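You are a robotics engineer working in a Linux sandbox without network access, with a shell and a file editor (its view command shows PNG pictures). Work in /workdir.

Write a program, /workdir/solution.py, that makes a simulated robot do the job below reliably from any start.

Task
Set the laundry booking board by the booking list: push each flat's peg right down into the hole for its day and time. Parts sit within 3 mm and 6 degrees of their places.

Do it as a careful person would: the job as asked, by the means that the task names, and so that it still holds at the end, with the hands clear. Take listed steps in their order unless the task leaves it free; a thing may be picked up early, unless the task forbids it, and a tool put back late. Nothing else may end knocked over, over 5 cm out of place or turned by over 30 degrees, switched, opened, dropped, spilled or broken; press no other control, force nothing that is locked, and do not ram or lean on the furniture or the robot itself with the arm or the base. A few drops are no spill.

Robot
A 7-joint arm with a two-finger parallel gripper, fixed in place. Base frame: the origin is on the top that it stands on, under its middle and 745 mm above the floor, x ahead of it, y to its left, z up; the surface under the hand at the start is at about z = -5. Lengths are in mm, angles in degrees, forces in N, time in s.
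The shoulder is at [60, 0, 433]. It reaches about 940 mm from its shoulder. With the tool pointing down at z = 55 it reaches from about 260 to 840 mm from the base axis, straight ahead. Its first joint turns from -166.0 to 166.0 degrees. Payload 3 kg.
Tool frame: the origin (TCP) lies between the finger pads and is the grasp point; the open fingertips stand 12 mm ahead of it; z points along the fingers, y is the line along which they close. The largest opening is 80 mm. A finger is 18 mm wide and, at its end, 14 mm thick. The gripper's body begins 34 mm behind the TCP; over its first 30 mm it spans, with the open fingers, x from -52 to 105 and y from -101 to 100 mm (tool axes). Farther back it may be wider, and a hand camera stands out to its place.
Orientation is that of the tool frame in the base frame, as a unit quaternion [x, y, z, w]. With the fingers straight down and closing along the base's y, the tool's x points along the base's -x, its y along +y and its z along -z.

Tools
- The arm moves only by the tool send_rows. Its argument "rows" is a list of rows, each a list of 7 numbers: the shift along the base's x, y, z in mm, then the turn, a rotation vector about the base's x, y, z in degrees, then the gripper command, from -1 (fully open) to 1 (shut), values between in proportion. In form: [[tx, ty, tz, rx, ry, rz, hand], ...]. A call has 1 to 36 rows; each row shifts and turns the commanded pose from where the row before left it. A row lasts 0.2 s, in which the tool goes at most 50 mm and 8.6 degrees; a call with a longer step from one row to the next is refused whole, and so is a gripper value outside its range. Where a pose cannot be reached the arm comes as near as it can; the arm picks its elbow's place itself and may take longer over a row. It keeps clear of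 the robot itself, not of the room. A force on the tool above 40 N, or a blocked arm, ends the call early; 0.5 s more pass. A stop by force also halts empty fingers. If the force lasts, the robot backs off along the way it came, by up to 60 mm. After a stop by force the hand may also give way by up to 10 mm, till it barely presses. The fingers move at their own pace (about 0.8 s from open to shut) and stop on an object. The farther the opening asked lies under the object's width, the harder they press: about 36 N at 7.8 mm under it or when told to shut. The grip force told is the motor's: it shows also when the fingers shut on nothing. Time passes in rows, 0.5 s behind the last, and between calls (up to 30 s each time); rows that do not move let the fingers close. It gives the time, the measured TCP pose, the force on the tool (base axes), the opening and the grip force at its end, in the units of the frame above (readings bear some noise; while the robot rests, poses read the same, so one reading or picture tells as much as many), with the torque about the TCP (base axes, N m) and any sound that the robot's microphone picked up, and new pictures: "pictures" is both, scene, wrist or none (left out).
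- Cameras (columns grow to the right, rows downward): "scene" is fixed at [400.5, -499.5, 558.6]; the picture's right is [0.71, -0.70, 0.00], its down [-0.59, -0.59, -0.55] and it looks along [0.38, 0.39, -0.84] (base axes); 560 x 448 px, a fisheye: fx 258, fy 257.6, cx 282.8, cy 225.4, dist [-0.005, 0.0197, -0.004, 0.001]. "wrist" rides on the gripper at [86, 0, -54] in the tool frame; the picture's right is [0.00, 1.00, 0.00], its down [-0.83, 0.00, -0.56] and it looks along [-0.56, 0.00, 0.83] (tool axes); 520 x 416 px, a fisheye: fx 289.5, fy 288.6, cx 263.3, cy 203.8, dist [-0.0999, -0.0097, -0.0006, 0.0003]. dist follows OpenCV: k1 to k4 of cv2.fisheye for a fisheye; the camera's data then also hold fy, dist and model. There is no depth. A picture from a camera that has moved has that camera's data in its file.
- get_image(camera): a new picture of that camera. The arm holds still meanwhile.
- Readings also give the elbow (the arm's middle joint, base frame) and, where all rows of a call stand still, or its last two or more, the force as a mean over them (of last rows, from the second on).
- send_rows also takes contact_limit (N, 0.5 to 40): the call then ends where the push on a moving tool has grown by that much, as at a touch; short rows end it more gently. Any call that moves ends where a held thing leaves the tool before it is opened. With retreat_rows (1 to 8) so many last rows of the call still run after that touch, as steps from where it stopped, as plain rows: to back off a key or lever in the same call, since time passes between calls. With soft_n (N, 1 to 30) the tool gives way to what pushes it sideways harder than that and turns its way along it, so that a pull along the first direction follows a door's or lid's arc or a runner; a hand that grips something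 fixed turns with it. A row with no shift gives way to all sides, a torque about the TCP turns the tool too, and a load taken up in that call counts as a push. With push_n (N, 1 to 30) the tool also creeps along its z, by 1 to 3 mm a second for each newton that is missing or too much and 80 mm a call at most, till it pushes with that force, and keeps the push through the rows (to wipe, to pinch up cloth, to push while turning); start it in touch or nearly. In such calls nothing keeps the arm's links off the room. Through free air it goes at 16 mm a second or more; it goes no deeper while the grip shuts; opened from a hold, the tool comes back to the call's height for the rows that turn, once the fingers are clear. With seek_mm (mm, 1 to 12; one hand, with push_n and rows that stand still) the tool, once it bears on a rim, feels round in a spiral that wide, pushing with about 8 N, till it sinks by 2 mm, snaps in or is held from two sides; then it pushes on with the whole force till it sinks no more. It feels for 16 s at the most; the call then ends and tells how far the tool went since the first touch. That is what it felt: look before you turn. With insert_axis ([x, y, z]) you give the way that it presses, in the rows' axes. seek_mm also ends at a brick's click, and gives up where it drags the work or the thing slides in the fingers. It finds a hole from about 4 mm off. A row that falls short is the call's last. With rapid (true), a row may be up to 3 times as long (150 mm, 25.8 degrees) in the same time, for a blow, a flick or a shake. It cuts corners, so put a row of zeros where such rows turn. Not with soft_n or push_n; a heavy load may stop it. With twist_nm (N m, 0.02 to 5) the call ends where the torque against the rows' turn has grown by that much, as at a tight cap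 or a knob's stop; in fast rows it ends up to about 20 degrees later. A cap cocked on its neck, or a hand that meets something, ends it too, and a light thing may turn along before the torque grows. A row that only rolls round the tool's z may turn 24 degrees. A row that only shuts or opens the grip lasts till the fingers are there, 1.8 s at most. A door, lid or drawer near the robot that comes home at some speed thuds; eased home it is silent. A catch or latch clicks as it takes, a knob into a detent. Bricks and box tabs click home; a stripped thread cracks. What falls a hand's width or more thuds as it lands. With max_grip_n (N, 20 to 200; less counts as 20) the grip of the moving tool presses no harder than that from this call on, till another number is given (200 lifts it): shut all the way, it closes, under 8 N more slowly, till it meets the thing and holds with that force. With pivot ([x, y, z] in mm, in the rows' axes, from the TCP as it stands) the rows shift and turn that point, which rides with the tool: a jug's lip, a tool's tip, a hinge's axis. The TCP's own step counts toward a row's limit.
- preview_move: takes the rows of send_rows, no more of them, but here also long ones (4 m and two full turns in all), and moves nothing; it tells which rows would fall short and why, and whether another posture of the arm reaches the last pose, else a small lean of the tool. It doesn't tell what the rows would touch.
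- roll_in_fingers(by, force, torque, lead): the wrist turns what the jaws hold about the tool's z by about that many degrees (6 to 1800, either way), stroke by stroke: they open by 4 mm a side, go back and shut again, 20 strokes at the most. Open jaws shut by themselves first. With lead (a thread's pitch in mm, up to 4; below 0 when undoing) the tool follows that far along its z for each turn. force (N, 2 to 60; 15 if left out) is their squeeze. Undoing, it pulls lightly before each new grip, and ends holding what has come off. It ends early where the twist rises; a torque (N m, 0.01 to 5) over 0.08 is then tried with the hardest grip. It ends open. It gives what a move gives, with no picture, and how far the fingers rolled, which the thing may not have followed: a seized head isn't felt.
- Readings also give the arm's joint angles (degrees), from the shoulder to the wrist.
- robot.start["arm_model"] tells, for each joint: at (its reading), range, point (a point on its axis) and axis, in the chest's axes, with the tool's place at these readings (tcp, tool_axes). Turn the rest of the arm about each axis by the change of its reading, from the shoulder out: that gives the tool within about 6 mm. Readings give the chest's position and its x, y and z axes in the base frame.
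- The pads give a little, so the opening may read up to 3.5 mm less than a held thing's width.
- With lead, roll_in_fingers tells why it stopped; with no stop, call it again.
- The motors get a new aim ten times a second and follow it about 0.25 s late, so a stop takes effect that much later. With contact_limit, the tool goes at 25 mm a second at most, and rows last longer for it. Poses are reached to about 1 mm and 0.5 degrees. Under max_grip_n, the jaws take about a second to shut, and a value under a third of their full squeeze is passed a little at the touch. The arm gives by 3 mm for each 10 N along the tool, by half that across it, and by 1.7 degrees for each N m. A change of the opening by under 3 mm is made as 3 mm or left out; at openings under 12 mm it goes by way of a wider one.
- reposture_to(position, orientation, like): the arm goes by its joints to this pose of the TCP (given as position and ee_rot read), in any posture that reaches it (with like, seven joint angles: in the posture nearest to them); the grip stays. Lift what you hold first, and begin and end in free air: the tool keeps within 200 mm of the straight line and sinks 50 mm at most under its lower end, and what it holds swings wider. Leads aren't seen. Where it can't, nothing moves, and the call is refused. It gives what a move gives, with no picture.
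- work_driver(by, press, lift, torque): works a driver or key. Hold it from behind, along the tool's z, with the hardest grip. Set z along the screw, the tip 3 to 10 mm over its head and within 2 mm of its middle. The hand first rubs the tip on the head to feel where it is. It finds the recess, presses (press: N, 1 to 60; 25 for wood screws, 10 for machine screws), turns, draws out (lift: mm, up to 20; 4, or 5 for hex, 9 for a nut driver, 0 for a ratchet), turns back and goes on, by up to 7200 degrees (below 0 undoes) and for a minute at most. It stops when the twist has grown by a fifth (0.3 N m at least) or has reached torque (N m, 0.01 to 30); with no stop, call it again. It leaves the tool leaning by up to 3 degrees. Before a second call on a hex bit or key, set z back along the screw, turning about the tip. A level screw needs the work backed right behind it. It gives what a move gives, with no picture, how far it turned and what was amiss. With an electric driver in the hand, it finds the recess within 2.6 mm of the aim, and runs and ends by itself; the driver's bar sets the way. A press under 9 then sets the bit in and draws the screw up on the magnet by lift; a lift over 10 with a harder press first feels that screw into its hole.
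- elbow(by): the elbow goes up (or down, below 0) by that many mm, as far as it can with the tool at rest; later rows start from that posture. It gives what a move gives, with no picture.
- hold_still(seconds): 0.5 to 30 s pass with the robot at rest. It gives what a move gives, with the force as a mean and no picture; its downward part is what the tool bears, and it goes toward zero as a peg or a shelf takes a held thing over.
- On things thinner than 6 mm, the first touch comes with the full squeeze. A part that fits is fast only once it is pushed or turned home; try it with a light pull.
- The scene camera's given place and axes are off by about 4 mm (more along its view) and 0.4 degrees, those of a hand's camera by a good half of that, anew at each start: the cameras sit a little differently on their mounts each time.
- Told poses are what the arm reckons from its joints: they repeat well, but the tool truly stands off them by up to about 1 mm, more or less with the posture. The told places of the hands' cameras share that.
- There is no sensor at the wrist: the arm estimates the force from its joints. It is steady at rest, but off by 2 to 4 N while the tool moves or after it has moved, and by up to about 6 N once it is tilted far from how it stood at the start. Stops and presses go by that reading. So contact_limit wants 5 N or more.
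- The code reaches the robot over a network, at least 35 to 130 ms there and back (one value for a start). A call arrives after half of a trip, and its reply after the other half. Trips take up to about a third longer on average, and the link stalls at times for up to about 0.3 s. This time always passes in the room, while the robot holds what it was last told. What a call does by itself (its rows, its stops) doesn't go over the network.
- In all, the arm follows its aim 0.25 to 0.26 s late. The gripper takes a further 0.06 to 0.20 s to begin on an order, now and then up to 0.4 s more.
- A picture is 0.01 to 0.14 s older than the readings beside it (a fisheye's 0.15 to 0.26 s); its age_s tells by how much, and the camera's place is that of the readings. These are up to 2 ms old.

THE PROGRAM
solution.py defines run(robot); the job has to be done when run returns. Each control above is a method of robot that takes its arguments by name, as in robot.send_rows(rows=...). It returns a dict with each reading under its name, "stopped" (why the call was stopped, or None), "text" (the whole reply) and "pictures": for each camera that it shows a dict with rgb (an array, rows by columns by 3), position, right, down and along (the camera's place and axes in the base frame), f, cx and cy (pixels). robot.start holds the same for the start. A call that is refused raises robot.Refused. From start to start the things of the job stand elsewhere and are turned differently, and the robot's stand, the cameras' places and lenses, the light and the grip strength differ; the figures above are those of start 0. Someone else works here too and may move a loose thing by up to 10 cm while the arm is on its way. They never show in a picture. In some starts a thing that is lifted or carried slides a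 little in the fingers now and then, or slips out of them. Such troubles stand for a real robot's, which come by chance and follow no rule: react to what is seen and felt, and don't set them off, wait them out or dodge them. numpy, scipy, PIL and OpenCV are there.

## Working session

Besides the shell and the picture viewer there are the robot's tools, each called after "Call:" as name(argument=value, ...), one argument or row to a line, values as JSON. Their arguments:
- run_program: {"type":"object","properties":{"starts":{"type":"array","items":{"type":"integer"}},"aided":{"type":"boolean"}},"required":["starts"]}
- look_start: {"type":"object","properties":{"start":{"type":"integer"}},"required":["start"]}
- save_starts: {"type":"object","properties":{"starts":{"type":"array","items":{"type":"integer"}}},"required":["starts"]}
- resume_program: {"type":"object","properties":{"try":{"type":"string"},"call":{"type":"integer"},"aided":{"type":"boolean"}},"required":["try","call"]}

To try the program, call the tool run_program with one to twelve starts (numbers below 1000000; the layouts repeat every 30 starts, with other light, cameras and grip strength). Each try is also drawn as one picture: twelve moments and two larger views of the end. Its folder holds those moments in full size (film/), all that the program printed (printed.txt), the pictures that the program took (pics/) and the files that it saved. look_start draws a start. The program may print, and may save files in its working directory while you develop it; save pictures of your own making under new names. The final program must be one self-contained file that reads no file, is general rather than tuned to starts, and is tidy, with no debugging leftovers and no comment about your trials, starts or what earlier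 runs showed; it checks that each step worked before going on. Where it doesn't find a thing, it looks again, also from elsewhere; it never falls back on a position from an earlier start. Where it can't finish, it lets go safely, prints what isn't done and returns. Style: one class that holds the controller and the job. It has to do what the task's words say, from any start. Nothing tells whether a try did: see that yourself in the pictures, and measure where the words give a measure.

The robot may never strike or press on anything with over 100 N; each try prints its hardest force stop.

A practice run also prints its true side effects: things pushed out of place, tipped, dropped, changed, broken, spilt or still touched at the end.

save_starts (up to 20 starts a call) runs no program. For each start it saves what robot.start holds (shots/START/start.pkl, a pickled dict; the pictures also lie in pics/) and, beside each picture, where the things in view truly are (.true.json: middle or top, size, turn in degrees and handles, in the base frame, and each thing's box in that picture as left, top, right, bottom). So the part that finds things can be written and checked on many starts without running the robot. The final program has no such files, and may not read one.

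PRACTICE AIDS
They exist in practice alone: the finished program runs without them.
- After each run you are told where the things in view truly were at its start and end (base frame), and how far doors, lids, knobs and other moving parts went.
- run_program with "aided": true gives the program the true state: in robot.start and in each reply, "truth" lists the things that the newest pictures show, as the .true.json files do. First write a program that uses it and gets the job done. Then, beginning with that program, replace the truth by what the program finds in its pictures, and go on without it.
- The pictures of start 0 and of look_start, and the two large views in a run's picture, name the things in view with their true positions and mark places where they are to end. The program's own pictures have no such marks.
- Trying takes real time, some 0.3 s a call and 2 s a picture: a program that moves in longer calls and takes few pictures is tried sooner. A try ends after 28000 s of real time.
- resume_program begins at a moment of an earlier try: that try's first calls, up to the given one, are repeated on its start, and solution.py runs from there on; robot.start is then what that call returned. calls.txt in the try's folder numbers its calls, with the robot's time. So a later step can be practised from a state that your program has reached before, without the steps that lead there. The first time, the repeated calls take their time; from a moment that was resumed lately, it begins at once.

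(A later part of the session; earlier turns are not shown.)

View /workdir/v/s.png

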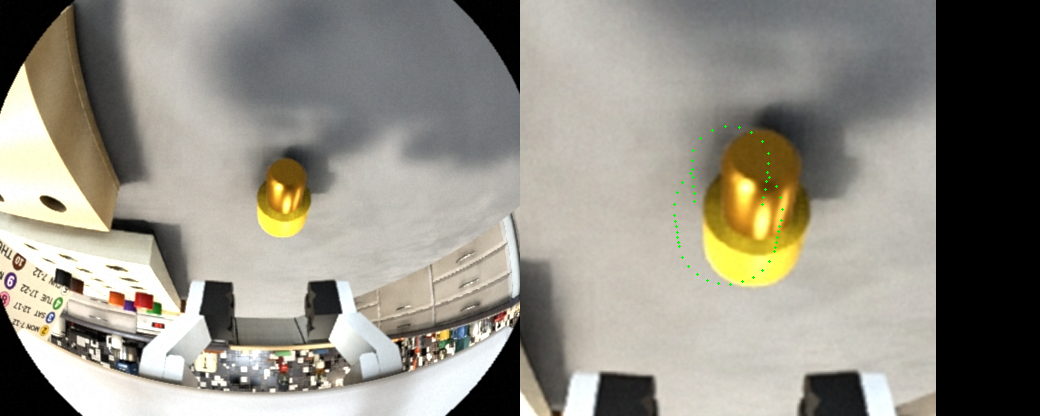

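Call:
run_program(
  starts=[1039,1075,1083,1057,1028,1070,1038,1024],
)

```text
start 1039: the program ran to its end; ended at 567 s after 363 calls; force stops 0; side effects: none; picture: runs/039_start1039/film.png
truly, at the start (base frame, mm): booking board middle [461.0, 266.0, 11.0], turned 133.0 degrees; red booking peg middle [678.0, -28.0, 24.0], turned 129.0 degrees; yellow booking peg middle [327.0, 534.0, 24.0], turned 141.0 degrees; blue booking peg middle [731.0, 178.0, 16.0], turned -171.0 degrees; green booking peg middle [728.0, 14.0, 24.0], turned 129.0 degrees; white booking peg middle [216.0, 499.0, 24.0], turned 141.0 degrees; orange booking peg middle [245.0, 434.0, 24.0], turned 141.0 degrees; black booking peg middle [825.0, 100.0, 8.0], turned -44.0 degrees; pink booking peg middle [324.0, 626.0, 8.0], turned 139.0 degrees; purple booking peg middle [286.0, 484.0, 24.0], turned 141.0 degrees; brown booking peg middle [662.0, 42.0, 24.0], turned 129.0 degrees; beige peg block middle [261.0, 504.0, 10.0], turned 141.0 degrees; booking list middle [308.0, 96.0, 128.0], turned 135.0 degrees
truly, at the end (base frame, mm): booking board middle [461.0, 266.0, 11.0], turned 133.0 degrees; red booking peg middle [496.0, 340.0, 26.0], turned 176.0 degrees; yellow booking peg middle [512.0, 165.0, 26.0], turned 91.0 degrees; blue booking peg middle [394.0, 370.0, 26.0], turned -139.0 degrees; green booking peg middle [559.0, 273.0, 26.0], turned 177.0 degrees; white booking peg middle [323.0, 367.0, 26.0], turned 106.0 degrees; orange booking peg middle [488.0, 269.0, 26.0], turned 111.0 degrees; black booking peg middle [386.0, 300.0, 26.0], turned 77.0 degrees; pink booking peg middle [403.0, 440.0, 26.0], turned 44.0 degrees; purple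 booking peg middle [552.0, 202.0, 26.0], turned 98.0 degrees; brown booking peg middle [418.0, 266.0, 26.0], turned 167.0 degrees; booking list middle [308.0, 96.0, 128.0], turned 135.0 degrees; beige peg block middle [261.0, 504.0, 10.0], turned 141.0 degrees; brown peg block middle [708.0, 38.0, 10.0], turned 129.0 degrees
The board is set by the list.
maxrss 332 cpu 145.384739981 pictures 82 failures {} surveys 2 events {}

start 1075: the program ran to its end; ended at 681 s after 432 calls; force stops 0; side effects: none; picture: runs/039_start1075/film.png
truly, at the start (base frame, mm): booking board middle [523.0, 241.0, 11.0], turned 135.0 degrees; red booking peg middle [675.0, -99.0, 16.0], turned 86.0 degrees; yellow booking peg middle [379.0, 476.0, 24.0], turned 135.0 degrees; blue booking peg middle [738.0, 84.0, 24.0], turned 132.0 degrees; green booking peg middle [757.0, 15.0, 24.0], turned 132.0 degrees; white booking peg middle [265.0, 452.0, 24.0], turned 135.0 degrees; orange booking peg middle [256.0, 355.0, 16.0], turned -148.0 degrees; black booking peg middle [805.0, 59.0, 24.0], turned 132.0 degrees; pink booking peg middle [393.0, 620.0, 16.0], turned -133.0 degrees; purple booking peg middle [379.0, 407.0, 13.0], turned -108.0 degrees; brown booking peg middle [689.0, 40.0, 24.0], turned 132.0 degrees; booking list middle [385.0, 36.0, 128.0], turned 135.0 degrees; brown peg block middle [735.0, 38.0, 10.0], turned 132.0 degrees
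truly, at the end (base frame, mm): booking board middle [523.0, 241.0, 11.0], turned 135.0 degrees; red booking peg middle [556.0, 315.0, 26.0], turned 88.0 degrees; yellow booking peg middle [577.0, 142.0, 26.0], turned 135.0 degrees; blue booking peg middle [453.0, 343.0, 26.0], turned 172.0 degrees; green booking peg middle [621.0, 251.0, 26.0], turned 174.0 degrees; white booking peg middle [381.0, 337.0, 26.0], turned 105.0 degrees; orange booking peg middle [550.0, 244.0, 26.0], turned 177.0 degrees; black booking peg middle [447.0, 271.0, 26.0], turned 82.0 degrees; pink booking peg middle [458.0, 413.0, 26.0], turned 86.0 degrees; purple booking peg middle [615.0, 180.0, 26.0], turned -46.0 degrees; brown booking peg middle [479.0, 240.0, 26.0], turned 160.0 degrees; beige peg block middle [311.0, 453.0, 10.0], turned 135.0 degrees; booking list middle [385.0, 36.0, 128.0], turned 135.0 degrees; brown peg block middle [735.0, 38.0, 10.0], turned 132.0 degrees
The board is set by the list.
maxrss 339 cpu 211.869978982 pictures 96 failures {'black': 1, 'pink': 1, 'purple': 1} surveys 3 events {'send:stopped in row 4: the held thi': 1}

start 1083: the program ran to its end; ended at 1417 s after 890 calls; force stops 0; side effects: none; picture: runs/039_start1083/film.png
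truly, at the start (base frame, mm): booking board middle [488.0, 276.0, 11.0], turned 135.0 degrees; red booking peg middle [606.0, -98.0, 16.0], turned -176.0 degrees; yellow booking peg middle [432.0, 573.0, 16.0], turned 62.0 degrees; blue booking peg middle [646.0, 115.0, 16.0], turned -65.0 degrees; green booking peg middle [775.0, 0.0, 8.0], turned -136.0 degrees; white booking peg middle [238.0, 476.0, 24.0], turned 132.0 degrees; orange booking peg middle [257.0, 408.0, 24.0], turned 132.0 degrees; black booking peg middle [769.0, 87.0, 24.0], turned 135.0 degrees; pink booking peg middle [400.0, 607.0, 16.0], turned 62.0 degrees; purple booking peg middle [305.0, 451.0, 24.0], turned 132.0 degrees; brown booking peg middle [548.0, 21.0, 8.0], turned 51.0 degrees; booking list middle [315.0, 87.0, 128.0], turned 137.0 degrees; brown peg block middle [700.0, 64.0, 10.0], turned 135.0 degrees
truly, at the end (base frame, mm): booking board middle [488.0, 276.0, 11.0], turned 135.0 degrees; red booking peg middle [521.0, 350.0, 26.0], turned 143.0 degrees; yellow booking peg middle [542.0, 177.0, 26.0], turned 170.0 degrees; blue booking peg middle [418.0, 378.0, 26.0], turned -44.0 degrees; green booking peg middle [586.0, 286.0, 26.0], turned 118.0 degrees; white booking peg middle [347.0, 372.0, 26.0], turned 106.0 degrees; orange booking peg middle [515.0, 281.0, 26.0], turned 102.0 degrees; black booking peg middle [412.0, 307.0, 26.0], turned 173.0 degrees; pink booking peg middle [423.0, 448.0, 26.0], turned -88.0 degrees; purple booking peg middle [580.0, 215.0, 26.0], turned 89.0 degrees; brown booking peg middle [445.0, 274.0, 26.0], turned -61.0 degrees; booking list middle [315.0, 87.0, 128.0], turned 137.0 degrees; brown peg block middle [700.0, 64.0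, 10.0], turned 135.0 degrees; beige peg block middle [284.0, 475.0, 10.0], turned 132.0 degrees
The board is set by the list.
maxrss 406 cpu 495.565615234 pictures 197 failures {'red': 5, 'pink': 1} surveys 8 events {'send:stopped in row 4: the held thi': 2, 'repo:the held thing left the tool; ': 4}

start 1057: the program ran to its end; ended at 757 s after 495 calls; force stops 0; side effects: none; picture: runs/039_start1057/film.png
truly, at the start (base frame, mm): booking board middle [478.0, -96.0, 11.0], turned 92.0 degrees; red booking peg middle [410.0, -460.0, 24.0], turned 84.0 degrees; yellow booking peg middle [654.0, 192.0, 16.0], turned -174.0 degrees; blue booking peg middle [508.0, -341.0, 8.0], turned 170.0 degrees; green booking peg middle [474.0, -467.0, 24.0], turned 84.0 degrees; white booking peg middle [306.0, 261.0, 16.0], turned -67.0 degrees; orange booking peg middle [417.0, 198.0, 24.0], turned 85.0 degrees; black booking peg middle [593.0, -457.0, 16.0], turned -150.0 degrees; pink booking peg middle [520.0, 253.0, 24.0], turned 85.0 degrees; purple booking peg middle [482.0, 192.0, 24.0], turned 85.0 degrees; brown booking peg middle [449.0, -400.0, 24.0], turned 84.0 degrees; beige peg block middle [485.0, 224.0, 10.0], turned 85.0 degrees; booking list middle [236.0, -68.0, 128.0], turned 89.0 degrees
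truly, at the end (base frame, mm): booking board middle [478.0, -96.0, 11.0], turned 92.0 degrees; red booking peg middle [553.0, -63.0, 26.0], turned 136.0 degrees; yellow booking peg middle [451.0, -205.0, 26.0], turned 175.0 degrees; blue booking peg middle [496.0, 26.0, 26.0], turned -57.0 degrees; green booking peg middle [557.0, -155.0, 26.0], turned 136.0 degrees; white booking peg middle [440.0, 70.0, 26.0], turned -122.0 degrees; orange booking peg middle [501.0, -111.0, 26.0], turned 72.0 degrees; black booking peg middle [443.0, -21.0, 26.0], turned -45.0 degrees; pink booking peg middle [548.0, 75.0, 26.0], turned 55.0 degrees; purple booking peg middle [505.0, -204.0, 26.0], turned 60.0 degrees; brown booking peg middle [446.0, -68.0, 26.0], turned 92.0 degrees; booking list middle [236.0, -68.0, 128.0], turned 89.0 degrees
The board is set by the list.
maxrss 348 cpu 170.215080675 pictures 107 failures {'red': 1} surveys 3 events {}

start 1028: the program ran to its end; ended at 516 s after 309 calls; force stops 0; side effects: none; picture: runs/039_start1028/film.png
truly, at the start (base frame, mm): booking board middle [522.0, 152.0, 11.0], turned 138.0 degrees; red booking peg middle [727.0, -155.0, 16.0], turned -18.0 degrees; yellow booking peg middle [430.0, 401.0, 16.0], turned 11.0 degrees; blue booking peg middle [736.0, 4.0, 24.0], turned 135.0 degrees; green booking peg middle [758.0, -65.0, 24.0], turned 135.0 degrees; white booking peg middle [236.0, 361.0, 24.0], turned 132.0 degrees; orange booking peg middle [255.0, 291.0, 24.0], turned 132.0 degrees; black booking peg middle [852.0, -7.0, 16.0], turned 94.0 degrees; pink booking peg middle [286.0, 404.0, 24.0], turned 132.0 degrees; purple booking peg middle [303.0, 335.0, 24.0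], turned 132.0 degrees; brown booking peg middle [689.0, -43.0, 24.0], turned 135.0 degrees; booking list middle [354.0, -28.0, 128.0], turned 134.0 degrees; brown peg block middle [735.0, -42.0, 10.0], turned 135.0 degrees
truly, at the end (base frame, mm): booking board middle [522.0, 152.0, 11.0], turned 138.0 degrees; red booking peg middle [551.0, 229.0, 26.0], turned 20.0 degrees; yellow booking peg middle [580.0, 56.0, 26.0], turned -14.0 degrees; blue booking peg middle [446.0, 251.0, 26.0], turned 167.0 degrees; green booking peg middle [619.0, 167.0, 26.0], turned -178.0 degrees; white booking peg middle [376.0, 241.0, 26.0], turned 101.0 degrees; orange booking peg middle [549.0, 157.0, 26.0], turned 62.0 degrees; black booking peg middle [444.0, 179.0, 26.0], turned 85.0 degrees; pink booking peg middle [449.0, 321.0, 26.0], turned 94.0 degrees; purple booking peg middle [617.0, 95.0, 26.0], turned 87.0 degrees; brown booking peg middle [478.0, 148.0, 26.0], turned 152.0 degrees; booking list middle [354.0, -28.0, 128.0], turned 134.0 degrees
The board is set by the list.
maxrss 323 cpu 173.554922416 pictures 73 failures {'yellow': 1} surveys 3 events {}

start 1070: the program ran to its end; ended at 1371 s after 853 calls; force stops 0; side effects: none; picture: runs/039_start1070/film.png
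truly, at the start (base frame, mm): booking board middle [476.0, -209.0, 11.0], turned 87.0 degrees; red booking peg middle [433.0, -542.0, 24.0], turned 94.0 degrees; yellow booking peg middle [665.0, 70.0, 16.0], turned -20.0 degrees; blue booking peg middle [668.0, -469.0, 16.0], turned 165.0 degrees; green booking peg middle [498.0, -538.0, 24.0], turned 94.0 degrees; white booking peg middle [306.0, 147.0, 16.0], turned 109.0 degrees; orange booking peg middle [383.0, 63.0, 16.0], turned 173.0 degrees; black booking peg middle [563.0, -533.0, 24.0], turned 94.0 degrees; pink booking peg middle [504.0, 195.0, 8.0], turned -172.0 degrees; purple booking peg middle [490.0, 68.0, 24.0], turned 90.0 degrees; brown booking peg middle [461.0, -476.0, 24.0], turned 94.0 degrees; beige peg block middle [490.0, 100.0, 10.0], turned 90.0 degrees
truly, at the end (base frame, mm): booking board middle [476.0, -209.0, 11.0], turned 87.0 degrees; red booking peg middle [553.0, -182.0, 26.0], turned 139.0 degrees; yellow booking peg middle [439.0, -316.0, 26.0], turned -80.0 degrees; blue booking peg middle [504.0, -88.0, 26.0], turned -166.0 degrees; green booking peg middle [550.0, -275.0, 26.0], turned 146.0 degrees; white booking peg middle [452.0, -40.0, 26.0], turned -22.0 degrees; orange booking peg middle [497.0, -226.0, 26.0], turned 131.0 degrees; black booking peg middle [444.0, -124.0, 40.0], turned -141.0 degrees; pink booking peg middle [560.0, -45.0, 26.0], turned 88.0 degrees; purple booking peg middle [493.0, -319.0, 26.0], turned 48.0 degrees; brown booking peg middle [446.0, -177.0, 26.0], turned 101.0 degrees; booking list middle [228.0, -203.0, 128.0], turned 90.0 degrees; brown peg block middle [496.0, -506.0, 10.0], turned 94.0 degrees; beige peg block middle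 [490.0, 100.0, 10.0], turned 90.0 degrees
The board is set by the list.
maxrss 406 cpu 557.128907252 pictures 195 failures {'white': 2, 'black': 6, 'pink': 3} surveys 10 events {'repo:the held thing left the tool; ': 1, 'send:stopped in row 4: the held thi': 4}

start 1038: the program ran to its end; ended at 738 s after 514 calls; force stops 0; side effects: none; picture: runs/039_start1038/film.png
truly, at the start (base frame, mm): booking board middle [488.0, 276.0, 11.0], turned 135.0 degrees; red booking peg middle [708.0, -74.0, 8.0], turned 33.0 degrees; yellow booking peg middle [292.0, 543.0, 24.0], turned 162.0 degrees; blue booking peg middle [689.0, 160.0, 8.0], turned -101.0 degrees; green booking peg middle [734.0, 35.0, 24.0], turned 128.0 degrees; white booking peg middle [201.0, 469.0, 24.0], turned 162.0 degrees; orange booking peg middle [252.0, 419.0, 24.0], turned 162.0 degrees; pink booking peg middle [221.0, 532.0, 24.0], turned 162.0 degrees; purple booking peg middle [337.0, 463.0, 8.0], turned -108.0 degrees; brown booking peg middle [598.0, 78.0, 8.0], turned 55.0 degrees; beige peg block middle [241.0, 491.0, 10.0], turned 162.0 degrees; booking list middle [333.0, 85.0, 128.0], turned 138.0 degrees
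truly, at the end (base frame, mm): booking board middle [488.0, 276.0, 11.0], turned 135.0 degrees; red booking peg middle [521.0, 351.0, 26.0], turned 45.0 degrees; yellow booking peg middle [542.0, 177.0, 26.0], turned 112.0 degrees; blue booking peg middle [417.0, 378.0, 26.0], turned 180.0 degrees; green booking peg middle [585.0, 286.0, 26.0], turned 169.0 degrees; white booking peg middle [346.0, 372.0, 26.0], turned 132.0 degrees; orange booking peg middle [515.0, 279.0, 26.0], turned 122.0 degrees; black booking peg middle [411.0, 307.0, 26.0], turned 100.0 degrees; pink booking peg middle [423.0, 449.0, 26.0], turned 132.0 degrees; purple booking peg middle [580.0, 215.0, 26.0], turned 148.0 degrees; brown booking peg middle [444.0, 275.0, 26.0], turned -4.0 degrees; booking list middle [333.0, 85.0, 128.0], turned 138.0 degrees
The board is set by the list.
maxrss 346 cpu 166.65970956 pictures 108 failures {} surveys 2 events {}

start 1024: the program ran to its end; ended at 692 s after 456 calls; force stops 0; side effects: none; picture: runs/039_start1024/film.png
truly, at the start (base frame, mm): booking board middle [416.0, 325.0, 16.0], turned -3.0 degrees; red booking peg middle [26.0, 398.0, 21.0], turned 104.0 degrees; yellow booking peg middle [668.0, 245.0, 29.0], turned 0.0 degrees; blue booking peg middle [148.0, 270.0, 29.0], turned -6.0 degrees; green booking peg middle [88.0, 309.0, 29.0], turned -6.0 degrees; white booking peg middle [773.0, 329.0, 21.0], turned 104.0 degrees; orange booking peg middle [668.0, 375.0, 29.0], turned 0.0 degrees; black booking peg middle [81.0, 245.0, 29.0], turned -6.0 degrees; pink booking peg middle [752.0, 121.0, 21.0], turned -73.0 degrees; purple booking peg middle [668.0, 310.0, 29.0], turned 0.0 degrees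; brown booking peg middle [183.0, 464.0, 21.0], turned -14.0 degrees; booking list middle [394.0, 573.0, 133.0], turned -1.0 degrees; brown peg block middle [120.0, 306.0, 15.0], turned -6.0 degrees; beige peg block middle [700.0, 310.0, 15.0], turned 0.0 degrees
truly, at the end (base frame, mm): booking board middle [416.0, 325.0, 16.0], turned -3.0 degrees; red booking peg middle [442.0, 247.0, 31.0], turned 50.0 degrees; yellow booking peg middle [310.0, 362.0, 31.0], turned 37.0 degrees; blue booking peg middle [536.0, 297.0, 31.0], turned -68.0 degrees; green booking peg middle [351.0, 252.0, 31.0], turned -51.0 degrees; white booking peg middle [585.0, 348.0, 31.0], turned 104.0 degrees; orange booking peg middle [399.0, 304.0, 31.0], turned 0.0 degrees; black booking peg middle [494.0, 353.0, 31.0], turned -96.0 degrees; pink booking peg middle [579.0, 240.0, 31.0], turned 168.0 degrees; purple booking peg middle [307.0, 308.0, 31.0], turned 28.0 degrees; brown booking peg middle [447.0, 355.0, 31.0], turned -79.0 degrees; booking list middle [394.0, 573.0, 133.0], turned -1.0 degrees
The board is set by the list.
maxrss 340 cpu 162.097986273 pictures 98 failures {'yellow': 1} surveys 3 events {}
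```

```bash
cd /workdir && grep -n "black" runs/039_start1070/log.txt | cut -c1-150 | tail -32; tail -42 runs/039_start1070/log.txt | grep -v "^      [a-z]* peg" | cut -c1-190
```

```text
7:      black peg[ 563.5 -533.    35.4][  0   0 100] q0.85 e50 l243 board[-319.3 -102.3   40. ]
43:  183s p27 confirm:black -> True peg[ 563.  -533.2   35.4][  0   0 100] q0.89 e68 l97 cpu0
45: 190s p28 pick:black -> True  cpu1
49:193s p28 bring_home:black -> False  cpu2
60:      black peg[ 548.8 -420.7   27.4][  0   0 100] q0.49 e28 l395 board[-207.7  -82.6   32. ]
147:      black peg[ 553.1 -425.7   27.4][  0   0 100] q0.34 e14 l298 board[-212.6  -87.    32. ]
174:      missing ['black'] blocks [array([310.3,  -0.2,   0. ]), array([-295.7,  -34.7,    0. ])] cpu41
186:      black peg[ 121.3 -672.8   27.4][  0   0 100] q0.47 e28 l118 board[-479.1  333.    32. ]
188:  768s p113 confirm:black -> False None cpu0
189: 768s p113 pick:black -> False  cpu1
190:768s p113 bring_home:black -> False  cpu1
201:      black peg[ 548.6 -424.3   27.4][-36  57  74] q0.48 e25 l450 board[-211.3  -82.5   31.9]
220:      black peg[ 551.9 -418.1   27.4][  0   0 100] q0.46 e26 l241 board[-205.   -85.5   32. ]
239:      black peg[ 551.7 -427.    19.1][-21  80  56] q0.52 e19 l239 board[-213.8  -85.7   23.6]
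241:  988s p142 confirm:black -> True peg[ 551.1 -427.1   19.3][-22  78  58] q0.49 e18 l347 cpu1
243: 988s p142 pick:black -> False  cpu2
244:988s p142 bring_home:black -> False  cpu2
261:      black peg[ 554.5 -427.9   27.4][  0   0 100] q0.35 e15 l411 board[-214.6  -88.5   32. ]
281:  1155s p164 confirm:black -> True peg[ 554.3 -428.9   27.4][  0   0 100] q0.38 e19 l82 cpu0
283:  1162s p165 confirm:black -> True peg[ 548.1 -426.3    5.4][   0    0 -100] q0.71 e26 l86 cpu0
284: 1162s p165 pick:black -> False  cpu2
285:1162s p165 bring_home:black -> False  cpu2
312:  1266s p181 confirm:black -> True peg[ 550.1 -423.1   27.4][  0   0 100] q0.40 e20 l82 cpu0
314:  1271s p182 confirm:black -> True peg[ 548.6 -425.2   27.4][  0   0 100] q0.36 e15 l114 cpu0
316: 1277s p183 pick:black -> True  cpu2
320:   1292s p185 confirm:black -> True peg[ 451.9 -134.2   59.4][  0   0 100] q0.56 e42 l133 cpu0
321:1292s p185 bring_home:black -> False  cpu4
322:  1300s p186 confirm:black -> True peg[ 447.3 -132.    37.4][  0   0 100] q0.11 e16 l82 cpu0
324:  1309s p187 confirm:black -> True peg[ 447.1 -132.1   37.4][  0   0 100] q0.29 e29 l97 cpu0
326: 1314s p187 pick:black -> False  cpu3
327:1314s p187 bring_home:black -> False  cpu3
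337:      black peg[ 447.2 -131.9   37.4][  0   0 100] q0.13 e15 l380 board[76.1 32.2 42. ]
 1217s p173 pick:pink -> True  cpu3
  go 39 {yaw=0.0 lean=0.0 cost=19.6 descent=40.0 tilt=-39} 
  p174 load [-4.2 -0.4  8.1] -39.0 -> [-4.2 -0.5  7.7] -39.0 q0.69 w25.0
   1234s p175 confirm:pink -> True peg[530.6 266.9  27.4][  0   0 100] q0.70 e45 l147 cpu0
  1240s p176 confirm:pink -> True peg[528.3 269.4  27.4][  0   0 100] q0.97 e66 l82 cpu0
  go 19 {width=26.0 cost=17.6 gap=7.0 opening=40.0 descent=55.0 tilt=0} hang 0
  1245s p177 confirm:pink -> True peg[529.  268.5  27.4][  0   0 100] q0.77 e69 l132 cpu0
  p178 load [ 0. -0.  5.] 0.0 -> [-0.5 -0.2  5. ] 0.0 q0.68 w25.0
 1252s p178 pick:pink -> True  cpu2
  p179 load [-0.5 -0.2  5. ] 0.0 -> [-0.5 -0.1  5.4] 0.0 q0.79 w25.0
    ! 610 send_rows {'contact_limit': 8.0} stopped in row 18: the force on the tool changed by as much   [560.4 -45.7  42.6] [-0.5  2.2  1.2] 25.0
  1260s p179 push_home -> True depth 22.2 cpu0
   1262s p180 confirm:pink -> True peg[559.6 -45.5  37.4][  0   0 100] q0.67 e66 l98 cpu0
1262s p180 bring_home:pink -> True  cpu12
  1266s p181 confirm:black -> True peg[ 550.1 -423.1   27.4][  0   0 100] q0.40 e20 l82 cpu0
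  go 3 {width=26.0 cost=35.4 gap=4.8 opening=40.0 descent=55.0 tilt=0} hang 0
  1271s p182 confirm:black -> True peg[ 548.6 -425.2   27.4][  0   0 100] q0.36 e15 l114 cpu0
  p183 load [0. 0. 5.] 0.0 -> [0. 0. 5.] 0.0 q0.00 w24.8
 1277s p183 pick:black -> True  cpu2
  p184 load [0. 0. 5.] 0.0 -> [0. 0. 5.] 0.0 q0.00 w24.8
    ! 626 send_rows {'contact_limit': 8.0} stopped in row 19: the force on the tool changed by as much   [ 448.7 -131.9   42.7] [-1.4  1.4  1.4] 24.8
  1290s p184 push_home -> True depth 21.7 cpu0
   1292s p185 confirm:black -> True peg[ 451.9 -134.2   59.4][  0   0 100] q0.56 e42 l133 cpu0
1292s p185 bring_home:black -> False  cpu4
  1300s p186 confirm:black -> True peg[ 447.3 -132.    37.4][  0   0 100] q0.11 e16 l82 cpu0
  go 7 {width=26.0 cost=31.3 gap=7.0 opening=40.0 descent=55.0 tilt=0} hang 0
  1309s p187 confirm:black -> True peg[ 447.1 -132.1   37.4][  0   0 100] q0.29 e29 l97 cpu0
    ! 641 send_rows {'contact_limit': 8.0} stopped in row 9: the force on the tool changed by as much a  [ 446.5 -132.    62.3] [0.  1.8 0.5] 39.8
 1314s p187 pick:black -> False  cpu3
1314s p187 bring_home:black -> False  cpu3
1340s p195 survey -> None 
      missing [] blocks [array([309.9,   0.6,   0. ]), array([-294.7,  -34.6,    0. ])] cpu57
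```

```bash
cd /workdir; wc -l src/*.py; cat src/00_head.py src/10_geom.py src/20_view.py
```

```text
   81 src/00_head.py
  202 src/10_geom.py
  167 src/20_view.py
  102 src/22_list.py
  196 src/24_things.py
  125 src/26_pegs.py
  109 src/28_grasps.py
   19 src/30_class.py
  259 src/40_motion.py
  225 src/50_see.py
  290 src/60_job.py
 1775 total
"""Sets the laundry booking board by the booking list.

The hand camera finds the board, the list, the peg blocks and the pegs, and the list is read by
matching its words with the board's headings. A peg that lies or stands on its head is turned
upright over free table, a quarter turn at a time; an upright one is pushed into its hole.
Lengths are in mm, angles in degrees, forces in N. A pose is a 4 x 4 matrix in the base frame.
"""
import itertools
from types import SimpleNamespace

import cv2
import numpy as np
from scipy.optimize import least_squares, linear_sum_assignment
from scipy.spatial.transform import Rotation

UP = np.array([0.0, 0.0, 1.0])

# The arm: modified Denavit-Hartenberg rows (a, d, alpha), the last one leading to the tool.
LINKS = [(0, 333, 0), (0, 0, -90), (0, 316, 90), (82.5, 0, 90), (-82.5, 384, -90), (0, 0, 90), (88, 0, 90), (0, 207, 0)]
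ARM_FOOT = np.array([60.0, 0.0, 100.0])
SHOULDER = np.array([60.0, 0.0, 433.0])
JOINT_SIGN = np.array([1, 1, 1, -1, 1, -1, 1.0])
JOINT_ZERO = np.array([0, 0, 0, 0, 0, 180, 45.0])
JOINT_RANGE = np.array([[-164, 164], [-99, 99], [-164, 164], [6, 174], [-164, 164], [-33, 179], [-209, 119.0]])
# Balls that wrap the links: link, centre in the link's frame, radius. The wrist's come last.
ARM_BALLS = np.array([
    (2, 0, 0, -100, 62), (2, 80, 60, 0, 58), (2, 80, 10, 0, 58), (3, 0, 0, 60, 58), (3, -80, 95, 0, 62),
    (4, 0, 0, -220, 60), (4, 0, 50, -180, 50), (4, 0, 80, -140, 36), (4, 0, 85, -100, 36), (4, 0, 90, -55, 38),
    (4, 0, 75, 0, 58), (5, 0, 0, 0, 58), (5, 85, 30, 0, 58), (5, 85, -10, 0, 56), (6, 0, 0, 75, 50),
    (6, 42, 42, 85, 36)], float)
WRIST_BALLS = 6
CAMERA_AT = np.array([86.0, 0.0, -54.0])
CAMERA_RAY = np.array([-0.42, 0.0, 0.9075])  # the middle of the part of the picture that the hand leaves free
CAMERA_DOWN_TILT = 25.0                      # the tool's tilt at which that ray points straight down
STRETCH_TILT = 42.0                          # the tool's tilt at which the arm reaches farthest over the table
ARM_MARGIN, WAY_MARGIN = 8.0, 12.0           # the room kept by the links, and by the hand on its way

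# The things. Board and block frames lie on the table under their middles; y runs up the board's print.
BOARD_SIZE = np.array([390.0, 220.0, 32.0])
BLOCK_SIZE, BLOCK_COUNT = np.array([120.0, 186.0, 30.0]), 2
DAYS = ("MON", "TUE", "WED", "THU", "FRI", "SAT", "SUN")
TIMES = ("7-12", "12-17", "17-22")
HOLE_X = -108.0 + 46.0 * np.arange(len(DAYS))
HOLE_Y = 32.0 - 54.0 * np.arange(len(TIMES))
HOLES = np.array([[x, y, BOARD_SIZE[2]] for x in HOLE_X for y in HOLE_Y])
LIST_SIZE = np.array([420.0, 193.0, 265.0])
LIST_LEAN = 30.0
LIST_FOOT = -100.0
DISCS = np.array([[x, 231.0 - 48 * row, 0] for x in (-172.3, 28.9) for row in range(5)])  # on the list's face, by flat
DISC_RADIUS = 20.5
# A peg's place is the middle of its head; its axis points from the stem to the head.
HEAD_RADIUS, HEAD_HALF = 13.0, 10.0
STEM_RADIUS, STEM_LENGTH = 8.0, 22.0
# Colours beside the grey table's: hue, its drift with the light, saturation and log lightness with their spreads.
# The heads of the flats' pegs come first, in the order of the list.
COLOURS = {
    "red": (33, 1, 1.1, 0.25, -0.3, 0.55), "yellow": (77, 8, 0.85, 0.15, 0.0, 0.42),
    "blue": (-104, -4, 0.8, 0.24, -0.4, 0.55), "green": (144, 5, 0.72, 0.18, -0.3, 0.6),
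    "white": (78, 10, 0.07, 0.05, 0.5, 0.35), "orange": (52, 9, 0.97, 0.21, 0.0, 0.43),
    "black": (55, 7, 0.12, 0.16, -1.6, 0.6), "pink": (19, -10, 0.4, 0.1, 0.1, 0.4),
    "purple": (-55, -10, 0.55, 0.18, -0.5, 0.55), "brown": (50, 7, 0.72, 0.14, -0.7, 0.6),
    "brass": (68, 10, 0.9, 0.14, -0.45, 0.52), "table": (0, 0, 0.0, 0.025, -0.1, 0.42),
    "dark wood": (62, 8, 0.52, 0.09, 0.15, 0.35), "pale wood": (71, 10, 0.29, 0.07, 0.25, 0.35)}
FLATS = tuple(COLOURS)[:10]
TINTS = np.float32([[1, -1, 0], [1, 1, -2]] / np.sqrt([[2], [6]]))   # the changes of colour toward hues 0 and 90
BRASS, TABLE, WOOD, ANY_HEAD, VIVID, STROKES, BURNT = range(10, 17)  # the maps that follow the flats' in a view
PALE = (FLATS.index("white"), FLATS.index("pink"), ANY_HEAD)         # heads that strong light can burn out
DARK_DIGITS = ("yellow", "white", "orange", "pink")
# How far a fit may shift a peg along x, y, z and turn it about them.
STANDING, LYING, LOOSE, IN_HOLE = (5, 5, 0, 0, 0, 0), (5, 5, 0, 0, 0, 15), (5, 5, 4, 12, 12, 12), (0.4, 0.4, 0, 0, 0, 0)
GRASPED, CARRIED, SLIPPED = (1, 1, 0.2, 0, 0, 0), (0.2, 1, 1, 0, 0, 0), (3, 1, 3, 0, 6, 0)  # in the tool's frame

JOINT_LEG = 24.0                              # the most that a joint turns in one call
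HOVER = 55.0                                  # how far above a grasp or a release the hand stops to look
MOST_FAILURES = 12                            # for one peg, before it is given up
TOUCH, PUSH = 8.0, 10.0                       # the force that ends a descent, and the one that seats a peg
MAP_X, MAP_Y = np.arange(-840, 840, 6.0), np.arange(-720, 660, 6.0)  # the map of the table, about the board
SURVEY = [(-380, 120), (-380, -100), (-230, 0), (0, -230), (230, 0), (380, -100), (380, 120)]
FAR_SURVEY = [(400, 290), (480, -280), (200, -340), (-200, -340), (-480, -280), (-400, 290)]


# ---------------------------------------------------------------------------------------------- geometry

def unit(v):
    return v / (np.linalg.norm(v, axis=-1, keepdims=True) + 1e-12)


def heading(angle):
    return np.array([np.cos(np.radians(angle)), np.sin(np.radians(angle)), 0.0])


def bearing(v):
    return np.degrees(np.arctan2(v[1], v[0]))


def angle_between(a, b):
    return np.degrees(np.arccos(np.clip(np.dot(unit(a), unit(b)), -1, 1)))


def wrapped(angle):
    return (angle + 180.0) % 360.0 - 180.0


def changed(record, **values):
    return SimpleNamespace(**{**vars(record), **values})


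def make_pose(position, axes):
    pose = np.eye(4)
    pose[:3, :3], pose[:3, 3] = axes, position
    return pose


def flat_pose(x, y, z, yaw):
    return make_pose([x, y, z], np.column_stack([heading(yaw), heading(yaw + 90), UP]))


def shifted(pose, by):
    return make_pose(pose[:3, 3] + by, pose[:3, :3])


def to_world(pose, points):
    return np.asarray(points, float) @ pose[:3, :3].T + pose[:3, 3]


def to_local(pose, points):
    return (np.asarray(points, float) - pose[:3, 3]) @ pose[:3, :3]


def tool_axes(yaw, tilt):
    """The tool with its camera side toward yaw, its fingers swung that way (camera up) by tilt."""
    ahead, t = heading(yaw), np.radians(tilt)
    x, z = np.cos(t) * ahead + np.sin(t) * UP, np.sin(t) * ahead - np.cos(t) * UP
    return np.column_stack([x, np.cross(z, x), z])


def link_poses(joints):
    """The poses of the seven links and of the tool for each posture: (postures, 8, 4, 4)."""
    joints = np.atleast_2d(joints)
    angles = np.radians(np.column_stack([joints * JOINT_SIGN + JOINT_ZERO, np.full(len(joints), 135.0)]))
    pose, poses = make_pose(ARM_FOOT, np.eye(3)), []
    for (a, d, alpha), angle in zip(LINKS, angles.T):
        ca, sa = np.cos(np.radians(alpha)), np.sin(np.radians(alpha))
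        c, s, one = np.cos(angle), np.sin(angle), np.ones_like(angle)
        step = np.array([[c, -s, 0 * one, a * one], [s * ca, c * ca, -sa * one, -sa * d * one],
                         [s * sa, c * sa, ca * one, ca * d * one], [0 * one, 0 * one, 0 * one, one]])
        pose = pose @ step.transpose(2, 0, 1)
        poses.append(pose)
    return np.stack(poses, 1)


def tool_pose(joints):
    return link_poses(joints)[0, -1]


def postures_for(pose, step=3.0, margin=3.0):
    """All postures that reach a pose, in closed form, with the last joint taken in steps."""
    last = np.arange(JOINT_RANGE[6, 0] + margin, JOINT_RANGE[6, 1] - margin, step)
    wrist_side, shoulder_side = np.repeat([1, -1, 1, -1], len(last)), np.repeat([1, 1, -1, -1], len(last))
    last = np.radians(np.tile(last, 4))
    x6 = np.sin(last)[:, None] * pose[:3, 1] - np.cos(last)[:, None] * pose[:3, 0]
    y6 = -pose[:3, 2]
    reach = pose[:3, 3] + 207 * y6 - 88 * x6 - SHOULDER
    upper, fore = np.hypot(316, 82.5), np.hypot(384, 82.5)

    def dot(a, b):
        return (a * b).sum(-1)

    with np.errstate(invalid="ignore"):
        q4 = -np.arctan2(82.5 * 700, 384 * 316 - 82.5 ** 2) \
            - np.arccos((dot(reach, reach) - upper ** 2 - fore ** 2) / (2 * upper * fore))
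        c4, s4 = np.cos(q4)[:, None], np.sin(q4)[:, None]
        across, along = 316 * s4 + 82.5 * c4 - 82.5, 316 * c4 - 82.5 * s4 + 384
        u, w = dot(reach, x6), dot(reach, y6)
        q6 = np.arctan2(u, w) + wrist_side * np.arccos(along[:, 0] / np.hypot(u, w))
        c6, s6 = np.cos(q6)[:, None], np.sin(q6)[:, None]
        y4, x5 = s6 * x6 + c6 * y6, c6 * x6 - s6 * y6
        x4 = (reach - along * y4) / across
        q5 = np.arctan2(-dot(x5, np.cross(x4, y4)), dot(x5, x4))
        z3, x3 = s4 * x4 + c4 * y4, c4 * x4 - s4 * y4
        q2 = shoulder_side * np.arccos(z3[:, 2])
        q1 = np.arctan2(shoulder_side * z3[:, 1], shoulder_side * z3[:, 0])
        c1, s1 = np.cos(q1), np.sin(q1)
        q3 = np.arctan2(c1 * x3[:, 1] - s1 * x3[:, 0],
                        (c1 * x3[:, 0] + s1 * x3[:, 1]) * np.cos(q2) - np.sin(q2) * x3[:, 2])
        joints = np.degrees(np.column_stack([q1, q2, q3, -q4, q5, np.pi - q6, last]))
        joints[:, 5] = (joints[:, 5] + 90) % 360 - 90
        return joints[((joints > JOINT_RANGE[:, 0] + margin) & (joints < JOINT_RANGE[:, 1] - margin)).all(1)]


def nearest_posture(pose, joints):
    options = postures_for(pose, step=1.0, margin=1.0)
    return options[((options - joints) ** 2).sum(1).argmin()] if len(options) else None


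def box_shell(low, high, spacing):
    axes = [np.linspace(a, b, int(np.ceil((b - a) / spacing)) + 1) for a, b in zip(low, high)]
    points = np.stack(np.meshgrid(*axes), -1).reshape(-1, 3)
    return points[(np.isclose(points, low) | np.isclose(points, high)).any(1)]


def finger_points(opening):
    """Points on the finger at the tool's +y side."""
    profile = [(12, 9, 14), (6, 9, 15), (0, 9, 16), (-6, 9.5, 18), (-13, 10, 22), (-21, 10.5, 27), (-33, 10.5, 27)]
    return np.array([[x * half, opening / 2 + y * thick, z] for z, half, thick in profile
                     for x in (-1, 0, 1) for y in (0, 0.5, 1) if (x, y) != (0, 0.5) or z == 12])


def camera_points():
    along, down = np.array([-0.56, 0, 0.83]), np.array([-0.83, 0, -0.56])
    return CAMERA_AT + box_shell([-24, -15, -42], [24, 20, -5], 13) @ np.array([[0, 1, 0], down, along])


HAND_BODY = np.vstack([box_shell([-32, -101, -100], [32, 101, -34], 17),
                       box_shell([-53, -101, -75], [-52, 101, -42], 17),
                       box_shell([45, -9, -80], [75, 9, -62], 18), camera_points()])


def hand_points(opening):
    finger = finger_points(opening)
    return np.vstack([finger, finger * [1, -1, 1], HAND_BODY])


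def cross_axes(axis):
    a = unit(np.cross(axis, np.eye(3)[np.abs(axis).argmin()]))
    return a, np.cross(axis, a)


def circle(centre, axis, radius, count):
    a, b = cross_axes(axis)
    angles = np.arange(count)[:, None] * (2 * np.pi / count)
    return centre + radius * (np.cos(angles) * a + np.sin(angles) * b)


def peg_points(peg, count=12):
    rims = [(HEAD_HALF, HEAD_RADIUS), (-HEAD_HALF, HEAD_RADIUS), (-HEAD_HALF - STEM_LENGTH, STEM_RADIUS - 1.5)]
    return np.vstack([circle(peg.place + height * peg.axis, peg.axis, radius, count) for height, radius in rims])


def make_peg(place, axis):
    return SimpleNamespace(place=np.array(place, float), axis=unit(np.array(axis, float)))


def carried(pose, peg):
    return make_peg(to_world(pose, peg.place), pose[:3, :3] @ peg.axis)


def outside(*excess):
    """The signed distance to a convex shape, from how far a point lies beyond each pair of its faces."""
    excess = np.array(excess)
    return np.sqrt((np.maximum(excess, 0) ** 2).sum(0)) + np.minimum(excess.max(0), 0)


def box_distance(points, pose, size):
    x, y, z = to_local(pose, points).T
    return outside(np.abs(x) - size[0] / 2, np.abs(y) - size[1] / 2, z - size[2])


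def list_distance(points, pose):
    x, y, z = to_local(pose, points).T
    lean = np.radians(LIST_LEAN)
    front = (LIST_FOOT - y) * np.cos(lean) + z * np.sin(lean)
    return outside(np.abs(x) - LIST_SIZE[0] / 2, np.maximum.reduce([front, y - LIST_SIZE[1] / 2, z - LIST_SIZE[2]]))


def peg_distance(points, peg):
    offset = points - peg.place
    height = offset @ peg.axis
    radius = np.linalg.norm(offset - height[:, None] * peg.axis, axis=1)
    return np.minimum(outside(radius - HEAD_RADIUS, np.abs(height) - HEAD_HALF),
                      outside(radius - STEM_RADIUS, np.abs(height + HEAD_HALF + STEM_LENGTH / 2) - STEM_LENGTH / 2))


def stand_distance(points):
    """The distance to the robot's own plate, foot, first link and pole."""
    x, y, z = points.T
    return np.minimum.reduce([
        outside(np.abs(x + 26) - 175, np.abs(y - 45) - 178, np.abs(z - 88) - 13),
        outside(np.abs(x - 18) - 118, np.abs(y) - 98, z - 170),
        outside(np.hypot(x - SHOULDER[0], y) - 72, z - 500),
        np.hypot(x + 155, y - 180) - 40])


# ---------------------------------------------------------------------------------------------- pictures

def camera_pose(picture):
    axes = np.column_stack([picture["right"], picture["down"], picture["along"]])
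    return make_pose(picture["position"], Rotation.from_matrix(axes).as_matrix())


def make_view(picture, tool=None, opening=0.0, mount=None):
    """A picture with its camera's pose and lens, and a mask of the pixels that show the room."""
    view = SimpleNamespace(rgb=np.asarray(picture["rgb"], np.uint8), tool=tool,
                           pose=camera_pose(picture) if tool is None else tool @ mount,
                           focal=np.array([picture["f"], picture.get("fy", picture["f"])], float),
                           centre=np.array([picture["cx"], picture["cy"]], float),
                           dist=np.array(picture.get("dist", [0, 0, 0, 0]), float))
    height, width = view.rgb.shape[:2]
    mask = np.zeros((height, width), np.uint8)
    cv2.circle(mask, (width // 2, height // 2), width // 2 - 6, 1, -1)
    if tool is not None:
        palm = pixels(view, to_world(tool, [[30, y, -34] for y in range(-100, 101, 10)]))
        cv2.fillPoly(mask, [np.int32(np.vstack([palm, [[width, height], [0, height]]]))], 0)
        for side in (1, -1):
            finger = finger_points(opening) * [1, side, 1]
            for part in (finger[finger[:, 2] >= -13], finger[finger[:, 2] <= -13]):
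                cv2.fillConvexPoly(mask, cv2.convexHull(np.int32(pixels(view, to_world(tool, part)))), 0)
    view.mask = cv2.erode(mask, np.ones((9, 9), np.uint8), borderValue=0).astype(np.float32)
    return view


def pixels(view, points, pose=None):
    local = to_local(view.pose if pose is None else pose, points)
    radius = np.hypot(local[..., 0], local[..., 1]) + 1e-9
    angle = np.minimum(np.arctan2(radius, local[..., 2]), 1.45)
    bent = angle * (1 + angle ** 2 * np.polyval(view.dist[::-1], angle ** 2))
    return local[..., :2] * (bent / radius)[..., None] * view.focal + view.centre


def sample(image, spots):
    spots = np.asarray(spots, np.float32)
    grid = spots if spots.ndim == 3 else spots.reshape(-1, 1, 2)
    return cv2.remap(image, grid, None, cv2.INTER_LINEAR).reshape(spots.shape[:-1] + image.shape[2:])


def plane_points(plane, xs, ys):
    return plane[:3, 3] + np.asarray(xs)[None, :, None] * plane[:3, 0] + np.asarray(ys)[:, None, None] * plane[:3, 1]


def flatten(view, plane, xs, ys):
    """The picture as it lies on a plane, rows along ys, and where it is valid."""
    spots = pixels(view, plane_points(plane, xs, ys))
    return sample(np.float32(view.rgb), spots), sample(view.mask, spots) > 0.99


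def blurred(image, sigma):
    return cv2.GaussianBlur(image, (0, 0), sigma)


def detail(image, sigma, valid):
    """A grey picture less its mean over the valid pixels round about."""
    weight = valid.astype(np.float32)
    return (image - blurred(image * weight, sigma) / (blurred(weight, sigma) + 1e-6)) * valid


def peak(score):
    """The highest place (column, row) of a map, between its cells, and its value."""
    row, column = np.unravel_index(score.argmax(), score.shape)
    place = np.array([column, row], float)
    if 0 < row < score.shape[0] - 1 and 0 < column < score.shape[1] - 1:
        for k, (a, b, c) in enumerate((score[row, column - 1:column + 2], score[row - 1:row + 2, column])):
            place[k] += 0.5 * (a - c) / min(a - 2 * b + c, -1e-9)
    return place, score[row, column]


def best_match(image, plane, xs, ys, pattern, radius, yaws):
    """Where on the plane, and how turned, a pattern (a function of x and y) answers most to a flattened picture."""
    step = xs[1] - xs[0]
    count = int(radius / step)
    x, y = np.meshgrid(*[np.arange(-count, count + 1) * step] * 2)
    best = (-np.inf, None)
    for yaw in yaws:
        c, s = heading(yaw)[:2]
        kernel = pattern(c * x + s * y, c * y - s * x).astype(np.float32)
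        score = sum(cv2.filter2D(layer, -1, part, borderType=cv2.BORDER_CONSTANT) for layer, part in zip(image, kernel))
        place, value = peak(score)
        if value > best[0]:
            best = (value, plane @ flat_pose(xs[0] + place[0] * step, ys[0] + place[1] * step, 0, yaw))
    return best


# ---------------------------------------------------------------------------------------------- the board

def board_pattern(x, y):
    """Weights for a map of dark dots and for one of paleness."""
    dx, dy = np.abs(x[..., None] - HOLE_X).min(-1), np.abs(y[..., None] - HOLE_Y).min(-1)
    holes = np.exp(-(dx ** 2 + dy ** 2) / 50)
    edge = np.maximum(np.abs(x) - BOARD_SIZE[0] / 2, np.abs(y) - BOARD_SIZE[1] / 2)
    inside, rim, around = edge < 0, (edge < 0) & (edge > -20), (edge > 0) & (edge < 18)
    return np.array([holes / holes.sum() - inside / inside.sum(), 0.5 * (rim / rim.sum() - around / around.sum())])


def spot_board(view, table_z):
    """The board's rough pose from one picture, and how well it fits."""
    plane = flat_pose(0, 0, table_z + BOARD_SIZE[2], 0)
    xs, ys = np.arange(-400, 1000, 4.0), np.arange(-900, 900, 4.0)
    image, valid = flatten(view, plane, xs, ys)
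    light = np.log(image.mean(2) + 12)
    dots = np.clip(cv2.morphologyEx(light, cv2.MORPH_BLACKHAT, np.ones((8, 8), np.uint8)), 0, 1) * valid
    pale = np.clip(detail(light, 25, valid), -0.4, 0.4)
    value, pose = best_match([dots, pale], plane, xs, ys, board_pattern, 250, range(0, 360, 3))
    return value, shifted(pose, -BOARD_SIZE[2] * UP)


def ring_kernel(radius, step):
    reach = np.arange(-int((radius + 4) / step), int((radius + 4) / step) + 1) * step
    off = np.hypot(*np.meshgrid(reach, reach)) - radius
    kernel = off * np.exp(-off ** 2 / 2.5)
    outer, inner = np.maximum(kernel, 0), np.maximum(-kernel, 0)
    return (outer / outer.sum() - inner / inner.sum()).astype(np.float32)


def spot_holes(view, board, reach=8.0):
    """The open holes that a picture shows near where they are expected: their numbers and their pixels."""
    step, plane = 0.5, shifted(board, BOARD_SIZE[2] * UP)
    xs, ys = np.arange(-140, 200, step), np.arange(-108, 64, step)
    image, valid = flatten(view, plane, xs, ys)
    image = image / (cv2.dilate(blurred(image, 3), np.ones((61, 61), np.uint8)) + 5)
    bore = cv2.filter2D(image[..., 0], -1, ring_kernel(8.3, step))
    score = bore + cv2.filter2D(image[..., 2], -1, ring_kernel(11.5, step))
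    found, span = [], int(reach / step)
    for number, (x, y, _) in enumerate(HOLES):
        column, row = int(round((x - xs[0]) / step)), int(round((y - ys[0]) / step))
        place, value = peak(score[row - span:row + span + 1, column - span:column + span + 1])
        at = np.int32(np.round(place + [column - span, row - span]))
        window = np.s_[max(at[1] - 26, 0):at[1] + 27, max(at[0] - 26, 0):at[0] + 27]
        point = to_world(plane, [x + (place[0] - span) * step, y + (place[1] - span) * step, 0])
        steep = unit(view.pose[:3, 3] - point)[2] > 0.45
        clear = value > (0.42 if bore[at[1], at[0]] > 0.18 else 0.55)
        if clear and steep and valid[window].all() and np.abs(place - span).max() < span:
            found.append((number, pixels(view, point)))
    return np.array([n for n, _ in found], int), np.reshape([p for _, p in found], (-1, 2))


def nudge(values):
    """A small change of pose, from three shifts and a rotation vector."""
    return make_pose(values[:3], Rotation.from_rotvec(values[3:6], degrees=True).as_matrix())


def fit_board(views, board, mount, reach, whole=False):
    """The board's pose from its holes and how many of them fit; with whole, its height and the camera's mount too."""
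    seen = [spot_holes(view, board, reach) for view in views]
    spread = np.concatenate([[20, 20, 6 * whole, 0, 0, 5], whole * np.array([3, 3, 3, 0.5, 0.5, 0.5]),
                             np.full(3 * len(views), 0.35 * whole)])
    free = spread > 0

    def unpack(values):
        change = np.zeros(len(spread))
        change[free] = values * spread[free]
        return board @ nudge(change), mount @ nudge(change[6:]), change[12:].reshape(-1, 3)

    def misses(values):
        pose, seat, sways = unpack(values)
        return np.vstack([pixels(view, to_world(pose, HOLES[numbers]), shifted(view.tool @ seat, sway)) - spots
                          for view, sway, (numbers, spots) in zip(views, sways, seen)])

    values = least_squares(lambda v: np.append(misses(v) / 0.3, v), np.zeros(free.sum()), loss="soft_l1").x
    return *unpack(values)[:2], int((np.linalg.norm(misses(values), axis=1) < (1.0 if whole else 2.5)).sum())
```

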